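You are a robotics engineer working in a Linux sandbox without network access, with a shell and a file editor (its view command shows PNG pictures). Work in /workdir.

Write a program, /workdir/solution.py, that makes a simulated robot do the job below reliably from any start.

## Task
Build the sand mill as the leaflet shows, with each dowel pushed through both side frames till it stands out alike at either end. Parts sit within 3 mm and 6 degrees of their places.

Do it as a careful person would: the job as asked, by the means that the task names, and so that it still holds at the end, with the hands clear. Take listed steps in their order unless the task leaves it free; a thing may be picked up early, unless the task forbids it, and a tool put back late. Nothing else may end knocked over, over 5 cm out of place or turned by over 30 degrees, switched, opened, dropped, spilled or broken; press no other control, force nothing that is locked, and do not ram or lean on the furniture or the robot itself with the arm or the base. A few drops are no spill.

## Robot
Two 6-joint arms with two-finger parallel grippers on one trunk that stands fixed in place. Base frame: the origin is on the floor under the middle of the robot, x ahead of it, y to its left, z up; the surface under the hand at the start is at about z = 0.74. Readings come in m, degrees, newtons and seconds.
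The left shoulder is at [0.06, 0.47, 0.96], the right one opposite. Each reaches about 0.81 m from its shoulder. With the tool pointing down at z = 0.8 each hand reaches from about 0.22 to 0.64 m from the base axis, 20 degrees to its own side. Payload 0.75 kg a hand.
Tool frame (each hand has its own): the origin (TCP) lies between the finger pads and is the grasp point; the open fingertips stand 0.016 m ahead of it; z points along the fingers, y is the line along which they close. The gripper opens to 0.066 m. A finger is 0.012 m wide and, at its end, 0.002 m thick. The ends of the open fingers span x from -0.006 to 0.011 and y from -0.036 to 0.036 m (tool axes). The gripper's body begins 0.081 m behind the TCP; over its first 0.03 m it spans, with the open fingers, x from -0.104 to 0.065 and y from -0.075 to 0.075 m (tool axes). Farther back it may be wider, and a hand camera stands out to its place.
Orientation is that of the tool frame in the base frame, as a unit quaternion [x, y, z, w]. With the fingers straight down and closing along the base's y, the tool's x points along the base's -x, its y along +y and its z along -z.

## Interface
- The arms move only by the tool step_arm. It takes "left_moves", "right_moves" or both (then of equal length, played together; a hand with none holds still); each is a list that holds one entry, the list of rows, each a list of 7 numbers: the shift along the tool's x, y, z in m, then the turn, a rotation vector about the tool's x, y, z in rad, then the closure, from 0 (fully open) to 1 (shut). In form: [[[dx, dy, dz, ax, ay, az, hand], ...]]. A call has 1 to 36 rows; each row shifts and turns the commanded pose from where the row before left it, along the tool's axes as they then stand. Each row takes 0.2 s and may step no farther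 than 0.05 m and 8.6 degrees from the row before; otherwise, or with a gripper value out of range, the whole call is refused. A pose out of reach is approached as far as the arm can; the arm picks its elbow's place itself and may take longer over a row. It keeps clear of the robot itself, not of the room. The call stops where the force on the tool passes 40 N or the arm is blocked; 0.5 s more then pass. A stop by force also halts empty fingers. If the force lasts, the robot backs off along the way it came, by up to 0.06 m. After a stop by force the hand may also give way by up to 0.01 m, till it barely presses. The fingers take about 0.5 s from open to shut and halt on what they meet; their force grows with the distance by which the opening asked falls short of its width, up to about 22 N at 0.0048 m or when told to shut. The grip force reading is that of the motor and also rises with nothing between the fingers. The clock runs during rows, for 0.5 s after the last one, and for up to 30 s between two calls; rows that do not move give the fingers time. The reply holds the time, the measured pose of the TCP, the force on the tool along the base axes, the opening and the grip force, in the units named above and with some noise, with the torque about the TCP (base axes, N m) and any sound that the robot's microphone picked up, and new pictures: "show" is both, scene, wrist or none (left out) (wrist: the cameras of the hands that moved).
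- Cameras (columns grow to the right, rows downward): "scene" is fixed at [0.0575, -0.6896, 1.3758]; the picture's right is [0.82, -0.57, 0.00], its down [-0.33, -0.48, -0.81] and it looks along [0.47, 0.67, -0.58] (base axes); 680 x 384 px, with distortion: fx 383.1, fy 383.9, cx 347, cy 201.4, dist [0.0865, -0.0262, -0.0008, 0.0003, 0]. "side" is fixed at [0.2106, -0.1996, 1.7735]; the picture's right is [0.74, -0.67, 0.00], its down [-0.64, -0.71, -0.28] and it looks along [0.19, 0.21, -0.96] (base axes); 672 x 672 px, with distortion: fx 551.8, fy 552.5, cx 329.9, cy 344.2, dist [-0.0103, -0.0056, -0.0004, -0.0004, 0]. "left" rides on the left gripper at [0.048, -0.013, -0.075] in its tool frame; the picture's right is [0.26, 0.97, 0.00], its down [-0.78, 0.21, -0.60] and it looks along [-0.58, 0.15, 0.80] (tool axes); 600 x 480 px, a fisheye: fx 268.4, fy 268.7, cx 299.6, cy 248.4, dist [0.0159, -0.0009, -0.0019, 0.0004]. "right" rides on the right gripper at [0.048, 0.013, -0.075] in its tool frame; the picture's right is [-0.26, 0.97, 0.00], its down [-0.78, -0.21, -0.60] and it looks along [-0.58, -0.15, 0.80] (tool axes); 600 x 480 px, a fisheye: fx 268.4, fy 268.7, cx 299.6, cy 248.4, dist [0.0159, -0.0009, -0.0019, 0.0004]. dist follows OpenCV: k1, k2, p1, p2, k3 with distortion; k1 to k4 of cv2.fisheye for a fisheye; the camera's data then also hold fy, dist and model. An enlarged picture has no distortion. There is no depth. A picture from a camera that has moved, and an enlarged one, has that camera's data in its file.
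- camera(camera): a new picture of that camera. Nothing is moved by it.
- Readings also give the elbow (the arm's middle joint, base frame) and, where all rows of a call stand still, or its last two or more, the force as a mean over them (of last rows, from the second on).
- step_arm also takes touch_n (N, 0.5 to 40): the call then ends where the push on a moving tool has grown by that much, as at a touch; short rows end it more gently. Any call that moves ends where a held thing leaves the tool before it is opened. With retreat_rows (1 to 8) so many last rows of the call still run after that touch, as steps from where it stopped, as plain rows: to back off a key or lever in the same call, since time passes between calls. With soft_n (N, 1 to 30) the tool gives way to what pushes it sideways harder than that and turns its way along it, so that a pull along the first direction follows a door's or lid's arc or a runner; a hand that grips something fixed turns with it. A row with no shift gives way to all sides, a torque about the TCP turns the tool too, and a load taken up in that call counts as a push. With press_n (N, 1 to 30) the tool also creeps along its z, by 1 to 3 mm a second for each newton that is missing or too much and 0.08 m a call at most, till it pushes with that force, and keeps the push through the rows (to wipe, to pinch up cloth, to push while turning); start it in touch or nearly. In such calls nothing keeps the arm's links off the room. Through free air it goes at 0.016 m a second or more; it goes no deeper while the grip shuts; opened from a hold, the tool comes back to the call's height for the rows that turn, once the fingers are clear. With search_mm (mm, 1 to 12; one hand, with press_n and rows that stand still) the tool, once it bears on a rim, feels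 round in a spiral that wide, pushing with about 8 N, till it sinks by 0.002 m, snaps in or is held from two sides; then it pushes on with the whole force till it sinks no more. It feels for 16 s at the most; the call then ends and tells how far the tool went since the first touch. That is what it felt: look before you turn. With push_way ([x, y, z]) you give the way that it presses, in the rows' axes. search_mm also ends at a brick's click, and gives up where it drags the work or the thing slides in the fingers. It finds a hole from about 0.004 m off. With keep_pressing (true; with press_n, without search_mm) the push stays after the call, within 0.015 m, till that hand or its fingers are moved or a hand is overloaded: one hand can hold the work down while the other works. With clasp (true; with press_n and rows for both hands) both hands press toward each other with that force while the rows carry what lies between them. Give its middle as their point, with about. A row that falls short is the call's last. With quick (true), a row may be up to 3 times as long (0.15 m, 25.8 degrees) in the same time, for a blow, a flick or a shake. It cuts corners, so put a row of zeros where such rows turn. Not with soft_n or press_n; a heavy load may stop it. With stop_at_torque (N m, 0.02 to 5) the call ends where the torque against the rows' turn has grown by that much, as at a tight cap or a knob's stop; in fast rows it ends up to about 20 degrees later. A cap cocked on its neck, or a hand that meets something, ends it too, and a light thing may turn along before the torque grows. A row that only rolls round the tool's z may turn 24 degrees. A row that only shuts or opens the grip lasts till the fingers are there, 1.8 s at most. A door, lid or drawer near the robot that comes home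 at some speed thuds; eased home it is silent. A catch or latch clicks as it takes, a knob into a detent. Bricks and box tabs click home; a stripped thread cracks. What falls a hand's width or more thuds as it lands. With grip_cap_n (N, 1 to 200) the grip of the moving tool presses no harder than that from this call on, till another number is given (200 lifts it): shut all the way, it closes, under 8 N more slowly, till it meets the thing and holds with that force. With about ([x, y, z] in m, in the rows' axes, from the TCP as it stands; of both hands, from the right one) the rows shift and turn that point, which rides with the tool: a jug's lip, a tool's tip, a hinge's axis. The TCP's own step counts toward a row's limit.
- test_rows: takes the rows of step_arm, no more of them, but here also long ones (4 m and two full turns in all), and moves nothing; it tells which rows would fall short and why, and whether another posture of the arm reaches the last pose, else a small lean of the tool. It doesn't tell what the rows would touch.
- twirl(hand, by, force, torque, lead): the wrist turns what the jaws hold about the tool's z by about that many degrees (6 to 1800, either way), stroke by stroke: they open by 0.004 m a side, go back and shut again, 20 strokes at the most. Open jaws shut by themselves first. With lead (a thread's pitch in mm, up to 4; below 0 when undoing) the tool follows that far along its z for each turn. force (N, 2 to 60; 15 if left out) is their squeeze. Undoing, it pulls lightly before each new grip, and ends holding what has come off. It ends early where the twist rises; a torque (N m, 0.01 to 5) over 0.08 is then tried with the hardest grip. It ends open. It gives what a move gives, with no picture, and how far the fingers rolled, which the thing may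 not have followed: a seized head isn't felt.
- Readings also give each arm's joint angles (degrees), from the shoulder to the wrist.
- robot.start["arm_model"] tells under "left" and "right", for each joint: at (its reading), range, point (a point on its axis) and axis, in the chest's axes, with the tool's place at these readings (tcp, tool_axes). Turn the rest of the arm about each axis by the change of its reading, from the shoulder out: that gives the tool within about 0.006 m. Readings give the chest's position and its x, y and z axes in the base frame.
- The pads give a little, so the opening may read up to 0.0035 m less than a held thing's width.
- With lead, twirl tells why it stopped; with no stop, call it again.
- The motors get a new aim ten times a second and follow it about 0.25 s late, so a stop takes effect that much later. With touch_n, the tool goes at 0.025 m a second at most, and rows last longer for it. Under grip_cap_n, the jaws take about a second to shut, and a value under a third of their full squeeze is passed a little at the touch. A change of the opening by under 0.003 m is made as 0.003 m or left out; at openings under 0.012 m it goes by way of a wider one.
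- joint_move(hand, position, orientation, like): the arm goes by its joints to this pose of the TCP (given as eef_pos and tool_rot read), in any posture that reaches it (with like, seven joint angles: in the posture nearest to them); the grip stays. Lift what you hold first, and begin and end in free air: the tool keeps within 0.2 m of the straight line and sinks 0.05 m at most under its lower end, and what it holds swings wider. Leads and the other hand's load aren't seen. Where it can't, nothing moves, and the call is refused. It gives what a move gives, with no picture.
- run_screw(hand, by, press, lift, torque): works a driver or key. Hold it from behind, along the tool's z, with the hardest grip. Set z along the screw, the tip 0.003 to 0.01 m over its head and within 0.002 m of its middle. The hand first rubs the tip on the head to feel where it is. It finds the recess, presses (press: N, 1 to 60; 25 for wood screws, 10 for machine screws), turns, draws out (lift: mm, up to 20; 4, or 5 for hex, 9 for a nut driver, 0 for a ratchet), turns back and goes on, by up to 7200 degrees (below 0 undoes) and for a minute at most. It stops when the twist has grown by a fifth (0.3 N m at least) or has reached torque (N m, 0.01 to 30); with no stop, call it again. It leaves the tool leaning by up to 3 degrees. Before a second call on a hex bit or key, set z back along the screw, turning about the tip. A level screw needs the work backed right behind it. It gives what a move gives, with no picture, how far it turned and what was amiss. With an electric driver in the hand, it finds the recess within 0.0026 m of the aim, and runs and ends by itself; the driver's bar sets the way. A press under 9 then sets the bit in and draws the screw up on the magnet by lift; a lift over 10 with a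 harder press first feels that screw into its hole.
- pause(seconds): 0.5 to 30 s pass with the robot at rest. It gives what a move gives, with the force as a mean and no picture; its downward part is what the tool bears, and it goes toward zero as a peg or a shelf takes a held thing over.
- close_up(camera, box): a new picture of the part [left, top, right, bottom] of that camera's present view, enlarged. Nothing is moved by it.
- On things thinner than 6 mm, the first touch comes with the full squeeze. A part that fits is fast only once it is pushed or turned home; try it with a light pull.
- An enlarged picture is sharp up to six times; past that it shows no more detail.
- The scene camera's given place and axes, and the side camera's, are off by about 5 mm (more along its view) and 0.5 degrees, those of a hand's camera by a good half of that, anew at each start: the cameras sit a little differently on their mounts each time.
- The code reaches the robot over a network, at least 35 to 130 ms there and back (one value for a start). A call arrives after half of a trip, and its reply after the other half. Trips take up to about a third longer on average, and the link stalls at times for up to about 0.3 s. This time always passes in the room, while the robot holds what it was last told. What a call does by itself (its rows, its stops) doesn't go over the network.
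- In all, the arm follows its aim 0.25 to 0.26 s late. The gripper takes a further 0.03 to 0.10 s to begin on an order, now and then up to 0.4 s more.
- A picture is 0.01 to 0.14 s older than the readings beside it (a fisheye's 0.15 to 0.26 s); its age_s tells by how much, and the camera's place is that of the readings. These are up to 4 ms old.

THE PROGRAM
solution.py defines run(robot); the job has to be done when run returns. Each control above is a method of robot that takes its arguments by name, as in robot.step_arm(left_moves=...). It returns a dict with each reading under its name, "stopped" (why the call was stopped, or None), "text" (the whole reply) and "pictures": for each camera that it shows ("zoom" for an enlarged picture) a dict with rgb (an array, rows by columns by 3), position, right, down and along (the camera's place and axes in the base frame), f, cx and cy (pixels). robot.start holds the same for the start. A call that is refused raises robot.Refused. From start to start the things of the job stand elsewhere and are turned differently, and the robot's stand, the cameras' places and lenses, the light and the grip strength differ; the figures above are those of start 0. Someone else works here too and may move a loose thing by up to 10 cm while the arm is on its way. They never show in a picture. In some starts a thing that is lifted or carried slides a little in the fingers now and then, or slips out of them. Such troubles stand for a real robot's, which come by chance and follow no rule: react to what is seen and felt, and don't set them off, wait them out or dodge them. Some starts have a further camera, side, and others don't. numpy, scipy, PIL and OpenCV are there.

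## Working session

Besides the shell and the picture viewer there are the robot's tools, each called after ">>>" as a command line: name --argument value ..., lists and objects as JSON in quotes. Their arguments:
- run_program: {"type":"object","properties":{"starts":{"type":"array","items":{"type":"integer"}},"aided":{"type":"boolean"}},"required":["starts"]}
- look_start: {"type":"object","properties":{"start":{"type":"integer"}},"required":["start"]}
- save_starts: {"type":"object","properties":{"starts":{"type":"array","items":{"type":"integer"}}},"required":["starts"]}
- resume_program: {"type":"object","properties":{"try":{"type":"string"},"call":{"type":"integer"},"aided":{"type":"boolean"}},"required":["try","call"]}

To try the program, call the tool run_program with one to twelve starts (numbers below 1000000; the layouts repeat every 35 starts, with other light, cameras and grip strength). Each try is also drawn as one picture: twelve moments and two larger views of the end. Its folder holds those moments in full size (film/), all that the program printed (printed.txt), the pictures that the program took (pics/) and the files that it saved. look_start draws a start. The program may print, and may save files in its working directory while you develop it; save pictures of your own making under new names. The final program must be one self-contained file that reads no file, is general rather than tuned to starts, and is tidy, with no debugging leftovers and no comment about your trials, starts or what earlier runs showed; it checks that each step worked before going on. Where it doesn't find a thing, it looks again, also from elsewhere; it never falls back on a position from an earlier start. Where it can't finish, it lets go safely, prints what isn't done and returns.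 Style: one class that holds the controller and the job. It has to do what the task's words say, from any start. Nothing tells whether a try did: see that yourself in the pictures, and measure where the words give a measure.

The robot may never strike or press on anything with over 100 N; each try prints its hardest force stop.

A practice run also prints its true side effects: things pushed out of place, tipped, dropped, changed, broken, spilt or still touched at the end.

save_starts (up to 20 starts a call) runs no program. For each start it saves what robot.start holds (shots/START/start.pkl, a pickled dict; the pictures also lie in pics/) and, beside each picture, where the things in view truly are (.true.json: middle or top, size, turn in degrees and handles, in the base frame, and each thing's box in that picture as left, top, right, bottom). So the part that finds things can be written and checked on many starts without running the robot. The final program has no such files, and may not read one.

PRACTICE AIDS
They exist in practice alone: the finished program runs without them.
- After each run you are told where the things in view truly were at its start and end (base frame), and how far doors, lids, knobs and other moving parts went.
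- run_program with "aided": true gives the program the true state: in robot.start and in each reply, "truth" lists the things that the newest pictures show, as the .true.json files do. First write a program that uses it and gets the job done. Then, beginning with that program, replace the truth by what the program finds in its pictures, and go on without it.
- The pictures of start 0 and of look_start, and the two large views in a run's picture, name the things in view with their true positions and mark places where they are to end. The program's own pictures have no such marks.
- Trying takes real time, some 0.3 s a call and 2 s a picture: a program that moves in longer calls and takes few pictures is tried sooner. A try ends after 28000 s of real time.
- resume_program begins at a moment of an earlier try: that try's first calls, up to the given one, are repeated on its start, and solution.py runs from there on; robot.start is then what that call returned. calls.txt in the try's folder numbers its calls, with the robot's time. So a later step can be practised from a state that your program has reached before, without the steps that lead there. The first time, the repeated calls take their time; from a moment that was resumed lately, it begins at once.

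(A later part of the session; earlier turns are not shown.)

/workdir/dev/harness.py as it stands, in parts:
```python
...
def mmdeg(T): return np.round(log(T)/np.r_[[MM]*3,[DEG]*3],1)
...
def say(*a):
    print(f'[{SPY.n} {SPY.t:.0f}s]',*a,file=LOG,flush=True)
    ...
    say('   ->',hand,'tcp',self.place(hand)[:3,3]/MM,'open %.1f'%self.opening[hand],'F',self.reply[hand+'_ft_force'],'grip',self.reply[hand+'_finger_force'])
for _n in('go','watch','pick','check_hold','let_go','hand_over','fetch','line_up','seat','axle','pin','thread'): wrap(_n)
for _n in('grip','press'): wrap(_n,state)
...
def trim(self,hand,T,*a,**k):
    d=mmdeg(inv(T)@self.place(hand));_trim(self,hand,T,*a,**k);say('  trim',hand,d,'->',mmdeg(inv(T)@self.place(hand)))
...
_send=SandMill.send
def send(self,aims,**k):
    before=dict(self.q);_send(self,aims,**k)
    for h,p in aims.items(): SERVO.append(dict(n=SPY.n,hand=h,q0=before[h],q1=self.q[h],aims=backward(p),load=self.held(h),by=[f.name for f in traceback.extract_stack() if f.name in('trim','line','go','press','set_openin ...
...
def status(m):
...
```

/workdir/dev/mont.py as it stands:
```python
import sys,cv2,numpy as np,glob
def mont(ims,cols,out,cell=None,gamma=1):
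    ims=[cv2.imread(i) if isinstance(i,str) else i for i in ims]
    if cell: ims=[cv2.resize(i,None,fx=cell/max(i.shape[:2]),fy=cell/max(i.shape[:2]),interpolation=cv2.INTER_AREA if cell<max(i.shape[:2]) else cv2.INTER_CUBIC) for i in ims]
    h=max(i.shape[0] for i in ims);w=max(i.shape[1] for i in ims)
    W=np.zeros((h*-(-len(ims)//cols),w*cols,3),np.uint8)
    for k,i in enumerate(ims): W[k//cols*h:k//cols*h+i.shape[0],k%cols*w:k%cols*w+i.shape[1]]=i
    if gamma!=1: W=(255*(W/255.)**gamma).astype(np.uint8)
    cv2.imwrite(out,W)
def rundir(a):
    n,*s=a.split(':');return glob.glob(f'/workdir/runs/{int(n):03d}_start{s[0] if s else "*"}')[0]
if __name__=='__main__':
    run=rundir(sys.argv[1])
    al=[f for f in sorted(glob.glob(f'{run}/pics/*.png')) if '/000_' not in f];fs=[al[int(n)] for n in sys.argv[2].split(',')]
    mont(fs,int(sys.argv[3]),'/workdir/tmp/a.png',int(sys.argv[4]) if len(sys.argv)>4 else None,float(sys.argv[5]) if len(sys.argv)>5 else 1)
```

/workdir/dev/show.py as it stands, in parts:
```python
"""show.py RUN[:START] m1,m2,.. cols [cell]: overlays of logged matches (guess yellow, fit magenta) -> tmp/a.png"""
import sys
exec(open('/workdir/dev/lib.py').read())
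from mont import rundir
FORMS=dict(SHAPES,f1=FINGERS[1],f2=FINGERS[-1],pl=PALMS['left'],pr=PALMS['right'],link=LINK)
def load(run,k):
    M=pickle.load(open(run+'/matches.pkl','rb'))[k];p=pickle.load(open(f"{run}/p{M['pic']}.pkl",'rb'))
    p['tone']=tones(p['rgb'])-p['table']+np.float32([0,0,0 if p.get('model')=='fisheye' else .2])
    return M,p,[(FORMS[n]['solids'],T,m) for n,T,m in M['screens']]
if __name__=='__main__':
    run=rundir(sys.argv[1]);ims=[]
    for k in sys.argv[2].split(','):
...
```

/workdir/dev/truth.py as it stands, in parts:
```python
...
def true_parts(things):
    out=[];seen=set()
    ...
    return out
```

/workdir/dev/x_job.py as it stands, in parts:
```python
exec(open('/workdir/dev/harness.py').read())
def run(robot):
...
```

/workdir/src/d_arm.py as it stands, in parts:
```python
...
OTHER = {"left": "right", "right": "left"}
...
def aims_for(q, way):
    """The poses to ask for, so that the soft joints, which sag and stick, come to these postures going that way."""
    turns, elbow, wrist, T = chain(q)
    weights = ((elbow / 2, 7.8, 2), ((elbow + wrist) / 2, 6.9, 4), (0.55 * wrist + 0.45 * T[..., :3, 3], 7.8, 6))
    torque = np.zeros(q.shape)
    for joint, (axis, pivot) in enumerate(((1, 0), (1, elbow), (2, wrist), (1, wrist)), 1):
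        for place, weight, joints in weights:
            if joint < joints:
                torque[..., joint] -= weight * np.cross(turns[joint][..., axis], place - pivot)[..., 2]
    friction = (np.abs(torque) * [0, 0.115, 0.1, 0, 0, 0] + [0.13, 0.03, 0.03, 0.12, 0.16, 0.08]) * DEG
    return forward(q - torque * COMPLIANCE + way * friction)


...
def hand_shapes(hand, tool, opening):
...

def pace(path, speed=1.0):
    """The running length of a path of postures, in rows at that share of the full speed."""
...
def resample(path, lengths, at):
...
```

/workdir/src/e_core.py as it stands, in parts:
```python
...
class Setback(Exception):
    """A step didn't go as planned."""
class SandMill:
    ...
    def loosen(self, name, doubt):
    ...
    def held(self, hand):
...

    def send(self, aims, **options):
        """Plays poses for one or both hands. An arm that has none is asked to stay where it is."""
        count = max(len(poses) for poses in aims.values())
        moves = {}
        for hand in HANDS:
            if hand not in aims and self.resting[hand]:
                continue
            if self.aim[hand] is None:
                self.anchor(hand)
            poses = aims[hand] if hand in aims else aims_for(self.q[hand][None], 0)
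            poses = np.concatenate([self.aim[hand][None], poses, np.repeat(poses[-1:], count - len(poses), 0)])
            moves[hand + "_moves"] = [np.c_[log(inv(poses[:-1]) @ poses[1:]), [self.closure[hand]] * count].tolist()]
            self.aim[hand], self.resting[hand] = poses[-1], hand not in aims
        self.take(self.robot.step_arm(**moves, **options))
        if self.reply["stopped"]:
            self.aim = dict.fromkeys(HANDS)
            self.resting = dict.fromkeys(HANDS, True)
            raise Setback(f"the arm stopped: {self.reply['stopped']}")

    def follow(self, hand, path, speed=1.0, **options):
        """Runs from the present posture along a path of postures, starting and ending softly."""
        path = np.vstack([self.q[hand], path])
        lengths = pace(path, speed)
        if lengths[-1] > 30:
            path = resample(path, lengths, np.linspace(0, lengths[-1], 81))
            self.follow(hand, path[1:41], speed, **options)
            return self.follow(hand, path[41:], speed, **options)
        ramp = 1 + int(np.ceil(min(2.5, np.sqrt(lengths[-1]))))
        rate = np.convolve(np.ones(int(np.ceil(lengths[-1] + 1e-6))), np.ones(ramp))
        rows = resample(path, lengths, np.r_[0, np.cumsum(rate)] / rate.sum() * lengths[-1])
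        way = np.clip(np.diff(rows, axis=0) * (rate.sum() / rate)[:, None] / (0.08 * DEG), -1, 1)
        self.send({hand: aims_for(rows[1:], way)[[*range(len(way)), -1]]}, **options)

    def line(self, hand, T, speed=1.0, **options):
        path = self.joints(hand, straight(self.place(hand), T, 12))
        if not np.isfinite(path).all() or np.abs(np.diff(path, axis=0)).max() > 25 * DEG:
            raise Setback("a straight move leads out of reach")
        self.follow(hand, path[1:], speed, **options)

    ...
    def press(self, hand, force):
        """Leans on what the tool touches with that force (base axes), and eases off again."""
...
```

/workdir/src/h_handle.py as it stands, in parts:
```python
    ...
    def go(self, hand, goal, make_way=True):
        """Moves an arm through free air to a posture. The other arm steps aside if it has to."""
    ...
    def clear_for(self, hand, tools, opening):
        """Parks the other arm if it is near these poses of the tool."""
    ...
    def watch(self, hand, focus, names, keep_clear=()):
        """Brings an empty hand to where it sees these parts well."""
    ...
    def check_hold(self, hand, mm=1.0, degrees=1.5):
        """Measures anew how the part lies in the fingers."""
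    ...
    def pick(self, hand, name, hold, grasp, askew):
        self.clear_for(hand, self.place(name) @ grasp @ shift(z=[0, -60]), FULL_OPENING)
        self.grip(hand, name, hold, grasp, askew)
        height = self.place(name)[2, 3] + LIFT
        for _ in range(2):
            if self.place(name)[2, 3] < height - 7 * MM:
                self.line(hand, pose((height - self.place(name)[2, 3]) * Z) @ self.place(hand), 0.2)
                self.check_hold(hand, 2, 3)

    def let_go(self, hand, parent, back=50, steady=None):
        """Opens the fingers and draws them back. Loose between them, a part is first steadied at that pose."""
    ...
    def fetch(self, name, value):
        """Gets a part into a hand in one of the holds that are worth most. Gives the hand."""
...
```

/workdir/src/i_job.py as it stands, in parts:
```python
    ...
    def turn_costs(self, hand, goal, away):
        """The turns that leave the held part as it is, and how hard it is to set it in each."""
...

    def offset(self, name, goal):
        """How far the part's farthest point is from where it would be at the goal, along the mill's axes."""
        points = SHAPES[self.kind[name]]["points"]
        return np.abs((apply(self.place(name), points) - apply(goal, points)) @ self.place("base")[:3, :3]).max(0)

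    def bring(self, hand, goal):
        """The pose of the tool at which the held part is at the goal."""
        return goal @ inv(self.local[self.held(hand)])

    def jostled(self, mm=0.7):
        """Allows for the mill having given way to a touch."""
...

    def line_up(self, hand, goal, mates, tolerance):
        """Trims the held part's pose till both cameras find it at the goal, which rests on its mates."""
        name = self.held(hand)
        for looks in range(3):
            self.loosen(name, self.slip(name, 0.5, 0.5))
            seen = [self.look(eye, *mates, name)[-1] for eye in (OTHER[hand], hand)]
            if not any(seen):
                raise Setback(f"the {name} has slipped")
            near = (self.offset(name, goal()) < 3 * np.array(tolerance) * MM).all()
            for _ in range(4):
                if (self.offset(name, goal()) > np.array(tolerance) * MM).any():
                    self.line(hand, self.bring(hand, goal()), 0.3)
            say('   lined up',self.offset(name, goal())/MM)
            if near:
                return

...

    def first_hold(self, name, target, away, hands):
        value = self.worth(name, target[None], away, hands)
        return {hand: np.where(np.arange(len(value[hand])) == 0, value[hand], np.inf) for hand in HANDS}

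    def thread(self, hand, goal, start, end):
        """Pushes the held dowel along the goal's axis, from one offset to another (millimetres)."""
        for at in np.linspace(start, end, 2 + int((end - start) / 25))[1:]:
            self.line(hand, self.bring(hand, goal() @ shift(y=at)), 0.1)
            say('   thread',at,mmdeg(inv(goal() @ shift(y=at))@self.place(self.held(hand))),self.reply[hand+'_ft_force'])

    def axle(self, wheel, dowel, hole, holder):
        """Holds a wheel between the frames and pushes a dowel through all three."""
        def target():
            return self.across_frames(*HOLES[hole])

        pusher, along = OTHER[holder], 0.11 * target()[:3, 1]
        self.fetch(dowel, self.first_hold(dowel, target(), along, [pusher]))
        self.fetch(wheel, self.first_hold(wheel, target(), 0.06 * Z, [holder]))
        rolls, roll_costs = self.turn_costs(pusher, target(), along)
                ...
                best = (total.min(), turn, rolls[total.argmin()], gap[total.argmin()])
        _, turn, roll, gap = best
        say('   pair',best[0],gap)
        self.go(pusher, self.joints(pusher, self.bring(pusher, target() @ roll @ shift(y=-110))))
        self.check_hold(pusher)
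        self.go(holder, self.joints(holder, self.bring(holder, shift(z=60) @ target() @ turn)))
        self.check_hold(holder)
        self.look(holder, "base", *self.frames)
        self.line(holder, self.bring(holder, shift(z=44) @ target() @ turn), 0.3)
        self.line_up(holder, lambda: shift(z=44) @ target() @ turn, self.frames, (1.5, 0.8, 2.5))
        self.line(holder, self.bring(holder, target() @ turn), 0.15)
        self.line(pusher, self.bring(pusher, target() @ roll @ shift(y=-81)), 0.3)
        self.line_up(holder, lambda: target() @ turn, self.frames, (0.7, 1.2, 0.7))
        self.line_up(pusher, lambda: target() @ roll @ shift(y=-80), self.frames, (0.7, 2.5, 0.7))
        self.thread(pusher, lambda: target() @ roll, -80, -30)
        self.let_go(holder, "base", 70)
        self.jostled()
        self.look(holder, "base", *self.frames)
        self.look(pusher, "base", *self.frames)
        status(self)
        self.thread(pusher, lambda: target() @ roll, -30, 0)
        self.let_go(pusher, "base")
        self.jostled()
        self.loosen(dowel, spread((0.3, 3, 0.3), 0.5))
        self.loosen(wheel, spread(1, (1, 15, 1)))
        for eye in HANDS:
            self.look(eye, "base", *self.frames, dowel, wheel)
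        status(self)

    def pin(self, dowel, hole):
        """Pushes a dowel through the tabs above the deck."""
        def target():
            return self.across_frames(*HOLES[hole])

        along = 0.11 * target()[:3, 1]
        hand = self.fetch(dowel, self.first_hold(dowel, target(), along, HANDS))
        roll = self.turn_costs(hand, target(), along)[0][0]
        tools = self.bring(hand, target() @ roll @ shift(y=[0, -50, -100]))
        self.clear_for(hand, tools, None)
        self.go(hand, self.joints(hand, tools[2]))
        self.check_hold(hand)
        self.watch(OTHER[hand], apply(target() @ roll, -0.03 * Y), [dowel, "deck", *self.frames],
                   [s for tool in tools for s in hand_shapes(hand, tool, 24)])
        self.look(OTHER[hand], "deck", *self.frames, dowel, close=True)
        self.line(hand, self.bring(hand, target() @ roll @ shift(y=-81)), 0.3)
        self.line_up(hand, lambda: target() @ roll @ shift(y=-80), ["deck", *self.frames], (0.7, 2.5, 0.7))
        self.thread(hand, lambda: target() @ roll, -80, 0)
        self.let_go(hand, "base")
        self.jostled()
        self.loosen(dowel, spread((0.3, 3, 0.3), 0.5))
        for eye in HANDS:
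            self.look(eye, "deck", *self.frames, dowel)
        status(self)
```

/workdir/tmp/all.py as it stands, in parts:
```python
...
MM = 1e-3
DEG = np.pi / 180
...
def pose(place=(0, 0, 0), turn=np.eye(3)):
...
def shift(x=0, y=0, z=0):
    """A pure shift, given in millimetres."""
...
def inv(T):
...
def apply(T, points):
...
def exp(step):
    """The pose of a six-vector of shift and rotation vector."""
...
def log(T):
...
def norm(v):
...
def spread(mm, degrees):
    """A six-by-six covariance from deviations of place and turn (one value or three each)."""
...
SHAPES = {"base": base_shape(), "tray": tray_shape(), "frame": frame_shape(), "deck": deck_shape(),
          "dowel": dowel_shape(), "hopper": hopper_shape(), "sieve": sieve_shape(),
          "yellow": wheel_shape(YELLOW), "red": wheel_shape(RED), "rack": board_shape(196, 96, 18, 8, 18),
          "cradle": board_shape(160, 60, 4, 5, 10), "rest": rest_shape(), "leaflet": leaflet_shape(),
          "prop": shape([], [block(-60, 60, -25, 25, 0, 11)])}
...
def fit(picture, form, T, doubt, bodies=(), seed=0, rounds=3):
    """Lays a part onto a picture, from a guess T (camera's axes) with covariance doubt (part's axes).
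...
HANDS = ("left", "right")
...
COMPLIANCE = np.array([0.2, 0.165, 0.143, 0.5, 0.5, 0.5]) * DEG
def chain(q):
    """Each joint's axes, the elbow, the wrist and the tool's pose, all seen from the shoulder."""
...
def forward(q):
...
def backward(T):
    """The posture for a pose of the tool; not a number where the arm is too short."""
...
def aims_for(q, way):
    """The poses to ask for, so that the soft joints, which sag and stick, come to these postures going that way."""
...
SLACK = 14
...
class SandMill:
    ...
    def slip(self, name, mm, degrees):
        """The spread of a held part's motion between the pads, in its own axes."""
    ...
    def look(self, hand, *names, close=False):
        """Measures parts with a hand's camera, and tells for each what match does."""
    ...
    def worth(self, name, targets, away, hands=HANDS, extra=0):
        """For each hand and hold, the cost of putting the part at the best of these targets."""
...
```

View /workdir/tmp/a.png

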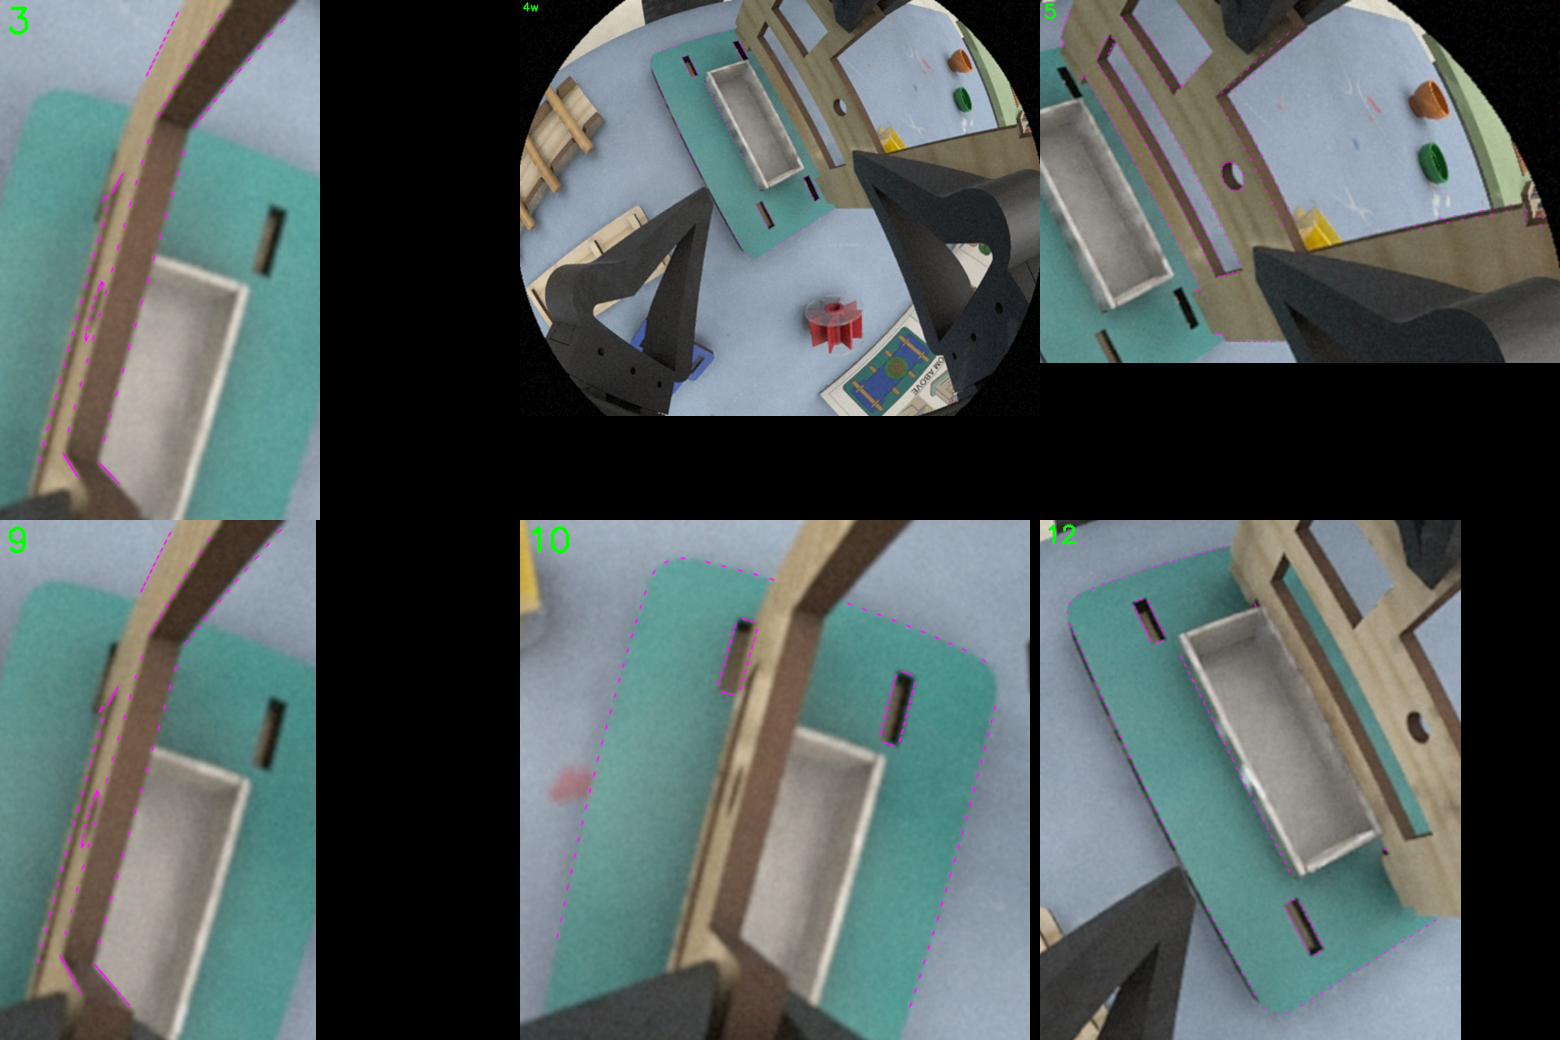

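```bash
cd /workdir; cat > tmp/w1.py <<'EOF'
import sys;sys.argv=['x']
exec(open('/workdir/dev/show.py').read().split("if __name__")[0])
def best(run,k,d,n=6):
    M,p,scr=load(rundir(run),k);R=[fit(p,SHAPES[M['kind']],M['pose'],d,scr,s) for s in range(n)]
    R.sort(key=lambda r:-r['share']);return R,M
if __name__=='__main__':
  for run,pairs in(('22',[(6,7),(8,9),(12,13),(10,11)]),('21',[(7,8),(9,10),(13,14),(11,12)]),('16',[(32,33),(35,36),(47,48)])):
    for b,f in pairs:
        Rb,Mb=best(run,b,spread(1.5,1));Rf,Mf=best(run,f,spread(2.5,2))
        sd=np.sqrt(np.diag(np.linalg.inv(Rf[0]['matrix'])))/np.r_[[MM]*3,[DEG]*3];sb=np.sqrt(np.diag(np.linalg.inv(Rb[0]['matrix'])))/np.r_[[MM]*3,[DEG]*3]
        print(run,f,'logged',mmdeg(inv(Mb['pose'])@Mf['pose']).round(1),'sd',sd.round(2),'sdbase',sb[:3].round(2))
        for r in Rf[:1]+Rf[2:6:3]: print('      ',mmdeg(inv(Rb[0]['pose'])@r['pose']).round(1),'%.2f %.2f'%(Rb[0]['share'],r['share']))
EOF
python3 tmp/w1.py | sed 's/  */ /g'
```

```text
22 7 logged [-1.2 23.3 16.2 0.2 -0.2 -0.1] sd [0.18 0.18 0.23 0.16 0.09 0.12] sdbase [0.25 0.11 0.27]
 [-1.1 23.4 16.2 0.2 -0.3 -0.2] 0.72 0.73
 [-1.1 23.4 16.2 0.2 -0.3 -0.2] 0.72 0.72
 [-1.1 23.4 16.2 0.2 -0.3 -0.2] 0.72 0.72
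22 9 logged [-1.7 23.4 16.6 -0.3 -0.4 0. ] sd [0.45 0.21 0.72 0.09 0.3 0.15] sdbase [0.31 0.18 0.51]
 [-2.8 23.8 17.5 -0.6 -0.4 -0. ] 0.73 0.87
 [-2.8 23.8 17.5 -0.6 -0.4 -0. ] 0.73 0.87
 [-2.8 23.7 17.4 -0.6 -0.4 -0. ] 0.73 0.86
22 13 logged [ 0.7 19.9 14.8 0.9 -0.2 -0.1] sd [0.17 0.18 0.27 0.15 0.1 0.1 ] sdbase [0.29 0.1 0.35]
 [ 0.9 20.2 14.5 1.3 -0.2 -0.2] 0.73 0.88
 [ 0.9 20.2 14.5 1.3 -0.2 -0.2] 0.73 0.88
 [ 1.1 20.4 13.7 0.8 -0.7 -0.4] 0.73 0.85
22 11 logged [-0. 19.8 15.7 0.6 -0.2 0.2] sd [0.46 0.21 0.76 0.1 0.3 0.14] sdbase [0.29 0.2 0.52]
 [-0.3 20.4 15.7 0.1 -0.3 0.1] 0.74 0.89
 [-0.3 20.4 15.7 0.1 -0.3 0.1] 0.74 0.88
 [-0.3 20.4 15.7 0.1 -0.3 0.1] 0.74 0.88
21 8 logged [-0.1 23.9 13.9 0. 0.4 -0.1] sd [0.36 0.76 0.25 0.42 0.17 0.42] sdbase [0.49 0.27 0.34]
 [ 0.2 24.3 13.3 -0.3 0.5 -0.8] 0.80 0.75
 [ 0.2 24.3 13.3 -0.3 0.5 -0.8] 0.80 0.75
 [ 0.2 24.2 13.3 -0.3 0.5 -0.8] 0.80 0.75
21 10 logged [-0.7 23.8 14.4 -0. 0.2 0.2] sd [0.41 0.22 0.9 0.09 0.26 0.17] sdbase [ 3.01 1.13 10.24]
 [-2. 23.8 17.1 0.3 -0. 0.2] 0.65 0.86
 [-2.1 23.8 17.1 0.3 -0. 0.2] 0.65 0.86
 [-2. 23.8 17.1 0.3 -0. 0.2] 0.65 0.86
21 14 logged [-0.3 24.6 2.3 1.6 -0. -0.2] sd [0.37 0.74 0.26 0.43 0.2 0.42] sdbase [0.51 0.3 0.32]
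 [ 0.2 25.9 1.4 2.2 -0.4 -1.2] 0.87 0.88
 [ 0.2 25.9 1.4 2.2 -0.4 -1.2] 0.87 0.88
 [ 0.2 25.9 1.4 2.2 -0.4 -1.2] 0.87 0.88
21 12 logged [-0.6 24.7 3.7 1.4 -0.2 0.1] sd [0.44 0.22 0.82 0.09 0.28 0.15] sdbase [ 3.7 1.41 11.17]
 [-0.4 25. 4. 1.4 -0. -0. ] 0.60 0.84
 [-0.4 25. 4. 1.4 -0. -0. ] 0.60 0.84
 [-0.4 25. 4. 1.4 -0. -0. ] 0.60 0.84
16 33 logged [ 0.2 -24.3 12. -0. 0.1 0.4] sd [0.15 0.19 0.11 0.12 0.07 0.15] sdbase [0.33 0.34 0.36]
 [ 0.1 -24.2 11.9 -0.2 0. 0.3] 0.61 0.73
 [ 0.1 -24.2 11.9 -0.2 0. 0.3] 0.61 0.73
 [ 0.1 -24.2 11.9 -0.2 0. 0.3] 0.61 0.73
16 36 logged [ 0. -24.5 12. -0.1 -0. 0.4] sd [0.84 0.18 0.41 0.1 0.3 0.07] sdbase [0.71 0.65 1.74]
 [ -1.4 -24.8 12. -0.1 -0.2 0.4] 0.83 0.74
 [ -1.3 -24.8 12. -0.1 -0.2 0.4] 0.83 0.74
 [ -1.3 -24.8 12. -0.1 -0.2 0.4] 0.83 0.74
16 48 logged [ 0.3 -24.9 -0.7 -0. -0.1 -0.1] sd [0.16 0.2 0.1 0.12 0.08 0.16] sdbase [1.58 0.63 0.87]
 [ -0.1 -25.2 -0.2 -0.1 -0. -0.2] 0.95 0.75
 [ -0.1 -25.2 -0.2 -0.1 -0. -0.2] 0.95 0.75
 [ -0.1 -25.2 -0.2 -0.1 -0. -0.2] 0.95 0.75
```

```bash
cd /workdir; cat > tmp/v2.py <<'EOF'
exec(open('/workdir/dev/lib.py').read())
from mont import rundir
np.set_printoptions(precision=2,suppress=True,linewidth=200)
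D=pickle.load(open(rundir(sys.argv[1])+'/servo.pkl','rb'))
for d in D:
    if not int(sys.argv[2])<=d['n']<=int(sys.argv[3]): continue
    a=d['aims'][-1];c=backward(aims_for(d['q1'],0));band=backward(aims_for(d['q1'],1))-c;mv=(d['q1']-d['q0'])/DEG
    f=lambda v:' '.join(f'{x:5.2f}' for x in v)
    print(d['n'],d['hand'][0],d['by'][:2],len(d['aims']),'mv',f(np.clip(mv,-9,9)),' tr',f((a-c)/DEG),'xyz',(forward(d['q1'])-forward(d['q0']))[:3,3]/MM)
print('band',band/DEG,'q',d['q1']/DEG)
EOF
python3 tmp/v2.py 22 62 76
```

```text
62 l go 24 mv -9.00 -1.96 -9.00  9.00 -1.51  9.00  tr  0.03 -1.02 -0.09 -0.09 -0.15  0.16 xyz [ 22.49 -93.05 129.42]
63 l go 23 mv -9.00  9.00 -9.00  9.00 -2.20  9.00  tr  0.10  0.74 -0.24 -0.01  0.11  0.47 xyz [-125.79 -175.43 -208.47]
65 r go 12 mv  4.92  1.85 -9.00 -9.00  9.00 -9.00  tr  0.37  0.81 -0.50 -0.35 -0.13  0.00 xyz [35.33 35.04 58.2 ]
67 l li 5 mv  0.29 -0.05  2.40 -1.05 -2.38  0.50  tr  0.37 -1.18  0.84 -0.23 -0.44  0.27 xyz [ -1.46   1.01 -12.64]
70 l li 3 mv  0.09  0.39 -0.18 -0.23 -0.03  0.16  tr  0.35  0.75 -0.27 -0.16  0.28  0.26 xyz [ 0.23 -0.14 -3.12]
71 l li 3 mv  0.08 -0.03 -0.12 -0.29  0.42  0.30  tr  0.28 -1.21  0.59  0.20 -0.14 -0.04 xyz [-0.5   0.85  0.65]
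72 l li 3 mv  0.01 -0.02 -0.01  0.31 -0.31 -0.14  tr  0.27 -1.18  0.60  0.06 -0.14 -0.06 xyz [ 1.44 -0.63  0.61]
73 l li 3 mv -0.00 -0.04 -0.00 -0.00 -0.01 -0.17  tr  0.27 -1.14  0.60 -0.14  0.08  0.21 xyz [ 0.01 -0.09  0.38]
74 l li 9 mv -0.29  0.12  0.61  0.52 -2.01 -0.25  tr  0.55  1.47  1.48 -0.31 -0.29 -0.16 xyz [ 0.45 -4.72 -3.39]
75 l pr 7 mv -0.13  0.33 -0.59  0.34  0.55 -0.16  tr  0.08  1.26  1.22 -0.52 -0.42  0.16 xyz [-0.07 -0.19 -0.13]
76 l pr 2 mv  0.03  0.01 -0.53  0.02  0.44 -0.00  tr -0.03 -0.01  0.53 -0.02 -0.44  0.00 xyz [ 0.66 -0.39  2.75]
band [0.13 1.   0.38 0.12 0.16 0.08] q [-64.59  49.7   47.88  10.68  73.68 113.19]
```

```bash
cd /workdir; cat > tmp/v1.py <<'EOF'
exec(open('/workdir/dev/lib.py').read())
np.set_printoptions(precision=3,suppress=True,linewidth=200)
def torque(q):
    turns, elbow, wrist, T = chain(q)
    weights = ((elbow / 2, 7.8, 2), ((elbow + wrist) / 2, 6.9, 4), (0.55 * wrist + 0.45 * T[..., :3, 3], 7.8, 6))
    t = np.zeros(q.shape)
    for joint, (axis, pivot) in enumerate(((1, 0), (1, elbow), (2, wrist), (1, wrist)), 1):
        for place, weight, joints in weights:
            if joint < joints: t[..., joint] -= weight * np.cross(turns[joint][..., axis], place - pivot)[..., 2]
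    return t
for runs in(['018_start3','021_start3','022_start3'],['018_start8']):
 D=[d for r in runs for d in pickle.load(open(f'runs/{r}/servo.pkl','rb'))]
 for h in HANDS:
  for kind in(('line','trim'),('go',)):
    E=[d for d in D if d['hand']==h and d['by'] in kind and not d['load'] and d['q1'][2]>50*DEG and d['q1'][4]>35*DEG]
    q0=np.array([d['q0'] for d in E]);q1=np.array([d['q1'] for d in E]);a=np.array([d['aims'][-1] for d in E]);mv=(q1-q0)/DEG;t=torque(q1);tr=(a-q1+t*COMPLIANCE)/DEG
    out=[]
    for j in range(6):
        k=np.abs(mv[:,j])>.15;w=np.sign(mv[k,j]);A=np.c_[w*0+1,w]
        if j==1: A=np.c_[w*0+1,w*t[k,1]/6]
        c=np.linalg.lstsq(A,tr[k,j],rcond=None)[0];st=np.abs(mv[:,j])<.04
        out.append(f'{c[0]:5.2f} {c[1]:4.2f}~{(tr[k,j]-A@c).std():.2f}')
    k=np.abs(mv[:,0])>.15;w=np.sign(mv[k,0]);c=np.linalg.lstsq(np.c_[w,w*(t[k,1]-5)],tr[k,0],rcond=None)[0]
    print(runs[0][-1],h[0],kind[0][:2],len(E),' | '.join(out),c)
EOF
python3 tmp/v1.py
```

```text
3 l li 66 -0.01 0.16~0.12 | -0.06 0.72~0.14 |  0.12 0.38~0.24 |  0.02 0.16~0.20 | -0.02 0.23~0.27 | -0.09 0.17~0.28 [ 0.159 -0.01 ]
3 l go 25  0.06 0.15~0.09 | -0.15 0.73~0.22 |  0.11 0.35~0.27 | -0.01 0.08~0.18 |  0.00 0.04~0.22 |  0.03 0.24~0.24 [0.175 0.004]
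3 r li 74 -0.07 0.18~0.13 |  0.04 0.67~0.16 |  0.01 0.40~0.27 | -0.03 0.12~0.18 |  0.04 0.20~0.23 | -0.02 0.12~0.25 [ 0.181 -0.001]
3 r go 25 -0.10 0.20~0.18 |  0.02 0.64~0.21 | -0.02 0.32~0.34 | -0.04 0.25~0.22 | -0.04 0.08~0.23 | -0.06 0.21~0.29 [ 0.214 -0.05 ]
8 l li 77  0.00 0.16~0.14 | -0.03 0.74~0.15 | -0.06 0.37~0.25 |  0.07 0.12~0.22 |  0.04 0.21~0.21 | -0.07 0.11~0.31 [ 0.165 -0.021]
8 l go 20  0.03 0.10~0.15 | -0.10 0.81~0.17 | -0.05 0.35~0.26 | -0.03 0.01~0.22 |  0.06 0.11~0.21 | -0.04 0.20~0.29 [ 0.096 -0.015]
8 r li 66  0.09 0.09~0.14 | -0.01 0.70~0.31 |  0.18 0.40~0.32 | -0.11 0.08~0.24 | -0.04 0.21~0.23 |  0.13 0.08~0.31 [ 0.094 -0.007]
8 r go 14  0.08 0.10~0.08 | -0.16 0.75~0.21 |  0.23 0.38~0.29 | -0.09 0.12~0.16 | -0.06 0.12~0.20 |  0.12 0.19~0.14 [0.083 0.021]
```

```bash
cd /workdir; python3 - <<'EOF'
s=open('src/e_core.py').read()
a=s.index('    def follow(');b=s.index('    def line(')
s=s[:a]+'''    def follow(self, hand, path, speed=1.0, free=True):
        """Runs from the present posture along a path of postures, starting and ending softly.
        Where the tool comes to rest in free air tells how far off the commanded pose is."""
        path = np.vstack([self.q[hand], path])
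        lengths = pace(path, speed)
        if lengths[-1] > 30:
            path = resample(path, lengths, np.linspace(0, lengths[-1], 81))
            self.follow(hand, path[1:41], speed, free)
            return self.follow(hand, path[41:], speed, free)
        ramp = 1 + int(np.ceil(min(2.5, np.sqrt(lengths[-1]))))
        rate = np.convolve(np.ones(int(np.ceil(lengths[-1] + 1e-6))), np.ones(ramp))
        rows = resample(path, lengths, np.r_[0, np.cumsum(rate)] / rate.sum() * lengths[-1])
        way = np.clip(np.diff(rows, axis=0) * (rate.sum() / rate)[:, None] / (0.08 * DEG), -1, 1)
        self.send({hand: aims_for(rows[1:], way)[[*range(len(way)), -1]]})
        miss = log(inv(forward(path[-1])) @ forward(self.q[hand]))
        if free and (norm(miss[:3]) > 8 * MM or norm(miss[3:]) > 3 * DEG):
            self.aim[hand] = None
            raise Setback(f"the {hand} arm fell short")
        if free:
            limit = np.repeat([2 * MM, 0.4 * DEG], 3)
            self.aim[hand] = self.aim[hand] @ exp(0.4 * np.clip(miss, -limit, limit))

'''+s[b:]
s=s.replace("def line(self, hand, T, speed=1.0, **options)","def line(self, hand, T, speed=1.0, free=True)").replace("self.follow(hand, path[1:], speed, **options)","self.follow(hand, path[1:], speed, free)")
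s=s.replace("def send(self, aims, **options)","def send(self, aims)").replace("step_arm(**moves, **options)","step_arm(**moves)")
open('src/e_core.py','w').write(s)
s=open('src/d_arm.py').read()
s=s.replace("[0, 0.115, 0.1, 0, 0, 0] + [0.13, 0.03, 0.03, 0.12, 0.16, 0.08]","[0, 0.118, 0.11, 0, 0, 0] + [0.16, 0.03, 0.03, 0.13, 0.2, 0.12]")
open('src/d_arm.py','w').write(s)
s=open('src/h_handle.py').read()
s=s.replace("@ self.place(hand), 0.2)","@ self.place(hand), 0.2, False)")
open('src/h_handle.py','w').write(s)

s=open('src/i_job.py').read()
a=s.index('    def offset(');b=s.index('    def bring(')
s=s[:a]+'''    def offset(self, name, goal, way):
        """How far the part's leading end is beside its line into the goal, and how far it has to go."""
        points = SHAPES[self.kind[name]]["points"]
        ahead = points @ goal[:3, :3].T @ way
        points = points[ahead > ahead.max() - 13 * MM]
        rest = apply(goal, points) - apply(self.place(name), points)
        return norm(rest - np.outer(rest @ way, way)).max() / MM, (rest @ way).max() / MM

'''+s[b:]
a=s.index('    def line_up(');b=s.index('    def first_hold(')
s=s[:a]+'''    def line_up(self, hand, goal, way, distance, mates):
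        """Brings the held part in line with the goal, that many millimetres before it, as both cameras see it."""
        name = self.held(hand)
        for _ in range(3):
            self.line(hand, self.bring(hand, pose(-distance * MM * way) @ goal()), 0.3)
            self.loosen(name, self.slip(name, 0.5, 0.5))
            before = self.offset(name, goal(), way)[0]
            if not any([self.look(eye, *mates, name)[-1] for eye in (OTHER[hand], hand)]):
                raise Setback(f"the {name} has slipped")
            say('   lined up',before,self.offset(name, goal(), way))
            if self.offset(name, goal(), way)[0] < 2:
                return

    def creep(self, hand, goal, way, mouth, end=0):
        """Moves the held part in along its way till it has `end` millimetres to go; False if it is stopped.
        Around the mouth, where it has so many to go, it advances in small steps and only while in line."""
        name, stalls, waits = self.held(hand), 0, 0
        aside, left = self.offset(name, goal(), way)
        while left > end + 1.2 and stalls < 3:
            inside = left < mouth - 5
            wait = left > mouth - 1 and aside > 1.1 and waits < 6
            to_go = max(left, mouth + 2) if wait else max(end, left - (20 if inside else 3) - 2 * stalls, min(left - 3, mouth + 3))
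            self.line(hand, self.bring(hand, pose(-to_go * MM * way) @ goal()), 0.12, to_go > mouth - 2)
            before, (aside, left) = left, self.offset(name, goal(), way)
            waits, stalls = waits + wait, 0 if wait or before - left > 1 else stalls + 1
            say('   creep %.1f -> %.1f aside %.1f'%(to_go,left,aside),self.reply[hand+'_ft_force'])
        return left < end + 3

    def seat(self, name, target, depth, mates, parent, force=4):
        """Sets a part straight down into its place, which it enters by that many millimetres."""
        away = (depth + 20) * MM * Z
        hand = self.fetch(name, self.worth(name, target()[None], away))
        turn = self.turn_costs(hand, target(), away)[0][0]
        tools = self.bring(hand, shift(z=[0, depth + 20]) @ target() @ turn)
        self.clear_for(hand, tools, None)
        self.go(hand, self.joints(hand, tools[1]))
        self.check_hold(hand)
        self.watch(OTHER[hand], apply(target(), SHAPES[self.kind[name]]["points"].mean(0) / 2), [name, *mates],
                   hand_shapes(hand, tools[0], self.opening[hand] + SLACK))
        self.look(OTHER[hand], *mates, name, close=True)
        for _ in range(3):
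            self.line_up(hand, lambda: target() @ turn, -Z, depth + 6, mates)
            if self.creep(hand, lambda: target() @ turn, -Z, depth):
                self.press(hand, -force * Z)
            self.jostled()
            self.loosen(name, self.slip(name, 2, 1.5))
            for eye in (hand, OTHER[hand]):
                self.look(eye, *mates, name)
            if self.offset(name, target() @ turn, -Z)[1] < 3:
                break
            self.line(hand, shift(z=8) @ self.place(hand), 0.15, False)
        else:
            raise Setback(f"the {name} didn't go in")
        self.let_go(hand, parent, steady=target() @ turn if name in self.frames else None)
        self.jostled()
        self.look(OTHER[hand], *mates, name, close=True)
        status(self)

'''+s[b:]
a=s.index('    def thread(');b=s.index('    def axle(')
s=s[:a]+s[b:]
a=s.index('        self.line(holder, self.bring(holder, shift(z=44)');b=s.index('        self.let_go(holder')
s=s[:a]+'''        way = (target() @ roll)[:3, 1]
        self.line_up(holder, lambda: target() @ turn, -Z, 46, self.frames)
        if not self.creep(holder, lambda: target() @ turn, -Z, 40):
            raise Setback(f"the {wheel} wheel didn't go in")
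        self.line(pusher, self.bring(pusher, target() @ roll @ shift(y=-84)), 0.3)
        self.line_up(holder, lambda: target() @ turn, way, 0, self.frames)
        self.trim(holder, self.bring(holder, target() @ turn), 0.8)
        self.line_up(pusher, lambda: target() @ roll, way, 81, self.frames)
        if not self.creep(pusher, lambda: target() @ roll, way, 76, 30):
            raise Setback(f"the {dowel} didn't go in")
'''+s[b:]
s=s.replace("        self.thread(pusher, lambda: target() @ roll, -30, 0)\n","        self.creep(pusher, lambda: target() @ roll, way, 26)\n")
a=s.index('        self.line(hand, self.bring(hand, target() @ roll @ shift(y=-81))');b=s.index('        self.let_go(hand, "base")')
s=s[:a]+'''        way = (target() @ roll)[:3, 1]
        self.line_up(hand, lambda: target() @ roll, way, 81, ["deck", *self.frames])
        self.creep(hand, lambda: target() @ roll, way, 76, 30)
        self.creep(hand, lambda: target() @ roll, way, 26)
'''+s[b:]
open('src/i_job.py','w').write(s)
s=open('dev/harness.py').read()
s=s.replace(",'thread')",")").replace("def send(self,aims,**k):","def send(self,aims):").replace("_send(self,aims,**k)","_send(self,aims)")
open('dev/harness.py','w').write(s)
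EOF
python3 dev/build.py dev/x_job.py
```

```text
1549 lines
```

>>> resume_program --try "016_start3" --call 49 --aided true

```text
start 3: the program ran to its end; ended at 299 s after 149 calls; force stops 0; side effects: sand mill yellow wheel is still touched; picture: runs/023_start3/film.png
truly, at the start (base frame, m): mill base middle [0.363, -0.075, 0.749], turned -1.0 degrees; catch tray middle [0.322, 0.147, 0.753], turned 10.0 degrees; side frame middle [0.616, 0.26, 0.836], turned -89.0 degrees; side frame middle [0.562, 0.259, 0.836], turned -89.0 degrees; paddle wheel middle [0.442, 0.037, 0.768], turned -67.0 degrees; paddle wheel middle [0.568, -0.096, 0.768], turned 69.0 degrees; dowel middle [0.269, -0.219, 0.755], turned -75.0 degrees; dowel middle [0.28, -0.261, 0.755], turned -75.0 degrees; dowel middle [0.292, -0.304, 0.755], turned -75.0 degrees; dowel middle [0.303, -0.346, 0.755], turned -75.0 degrees; top deck middle [0.524, -0.309, 0.755], turned -69.0 degrees; sand hopper middle [0.364, 0.425, 0.762], turned -180.0 degrees; sand sieve middle [0.441, 0.375, 0.75], turned -111.0 degrees; dowel rest middle [0.286, -0.282, 0.748], turned -75.0 degrees; wheel cradle middle [0.405, -0.27, 0.745], turned -90.0 degrees; frame rack middle [0.589, 0.26, 0.749], turned -89.0 degrees
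truly, at the end (base frame, m): mill base middle [0.363, -0.076, 0.749], turned -1.0 degrees; catch tray middle [0.363, -0.076, 0.759], turned -1.0 degrees; side frame middle [0.362, -0.106, 0.836], turned -1.0 degrees; side frame middle [0.364, -0.047, 0.836], turned -1.0 degrees; paddle wheel middle [0.443, 0.035, 0.799], turned -67.0 degrees; paddle wheel middle [0.568, -0.096, 0.768], turned 69.0 degrees; dowel middle [0.476, -0.084, 0.759], turned 106.0 degrees; dowel middle [0.28, -0.263, 0.755], turned -75.0 degrees; dowel middle [0.292, -0.305, 0.755], turned -75.0 degrees; dowel middle [0.304, -0.347, 0.755], turned -75.0 degrees; top deck middle [0.524, -0.309, 0.755], turned -69.0 degrees; sand hopper middle [0.364, 0.425, 0.762], turned -180.0 degrees; sand sieve middle [0.441, 0.375, 0.75], turned -111.0 degrees; frame rack middle [0.589, 0.26, 0.749], turned -89.0 degrees; leaflet middle [0.767, 0.06, 0.873], turned -87.0 degrees; wheel cradle middle [0.405, -0.27, 0.745], turned -90.0 degrees
saved f1 call 94 t 143.0
saved f2 call 147 t 220.1
saved wheels call 158 t 232.8
FAILED Setback('the dowel 1 has slipped')
```

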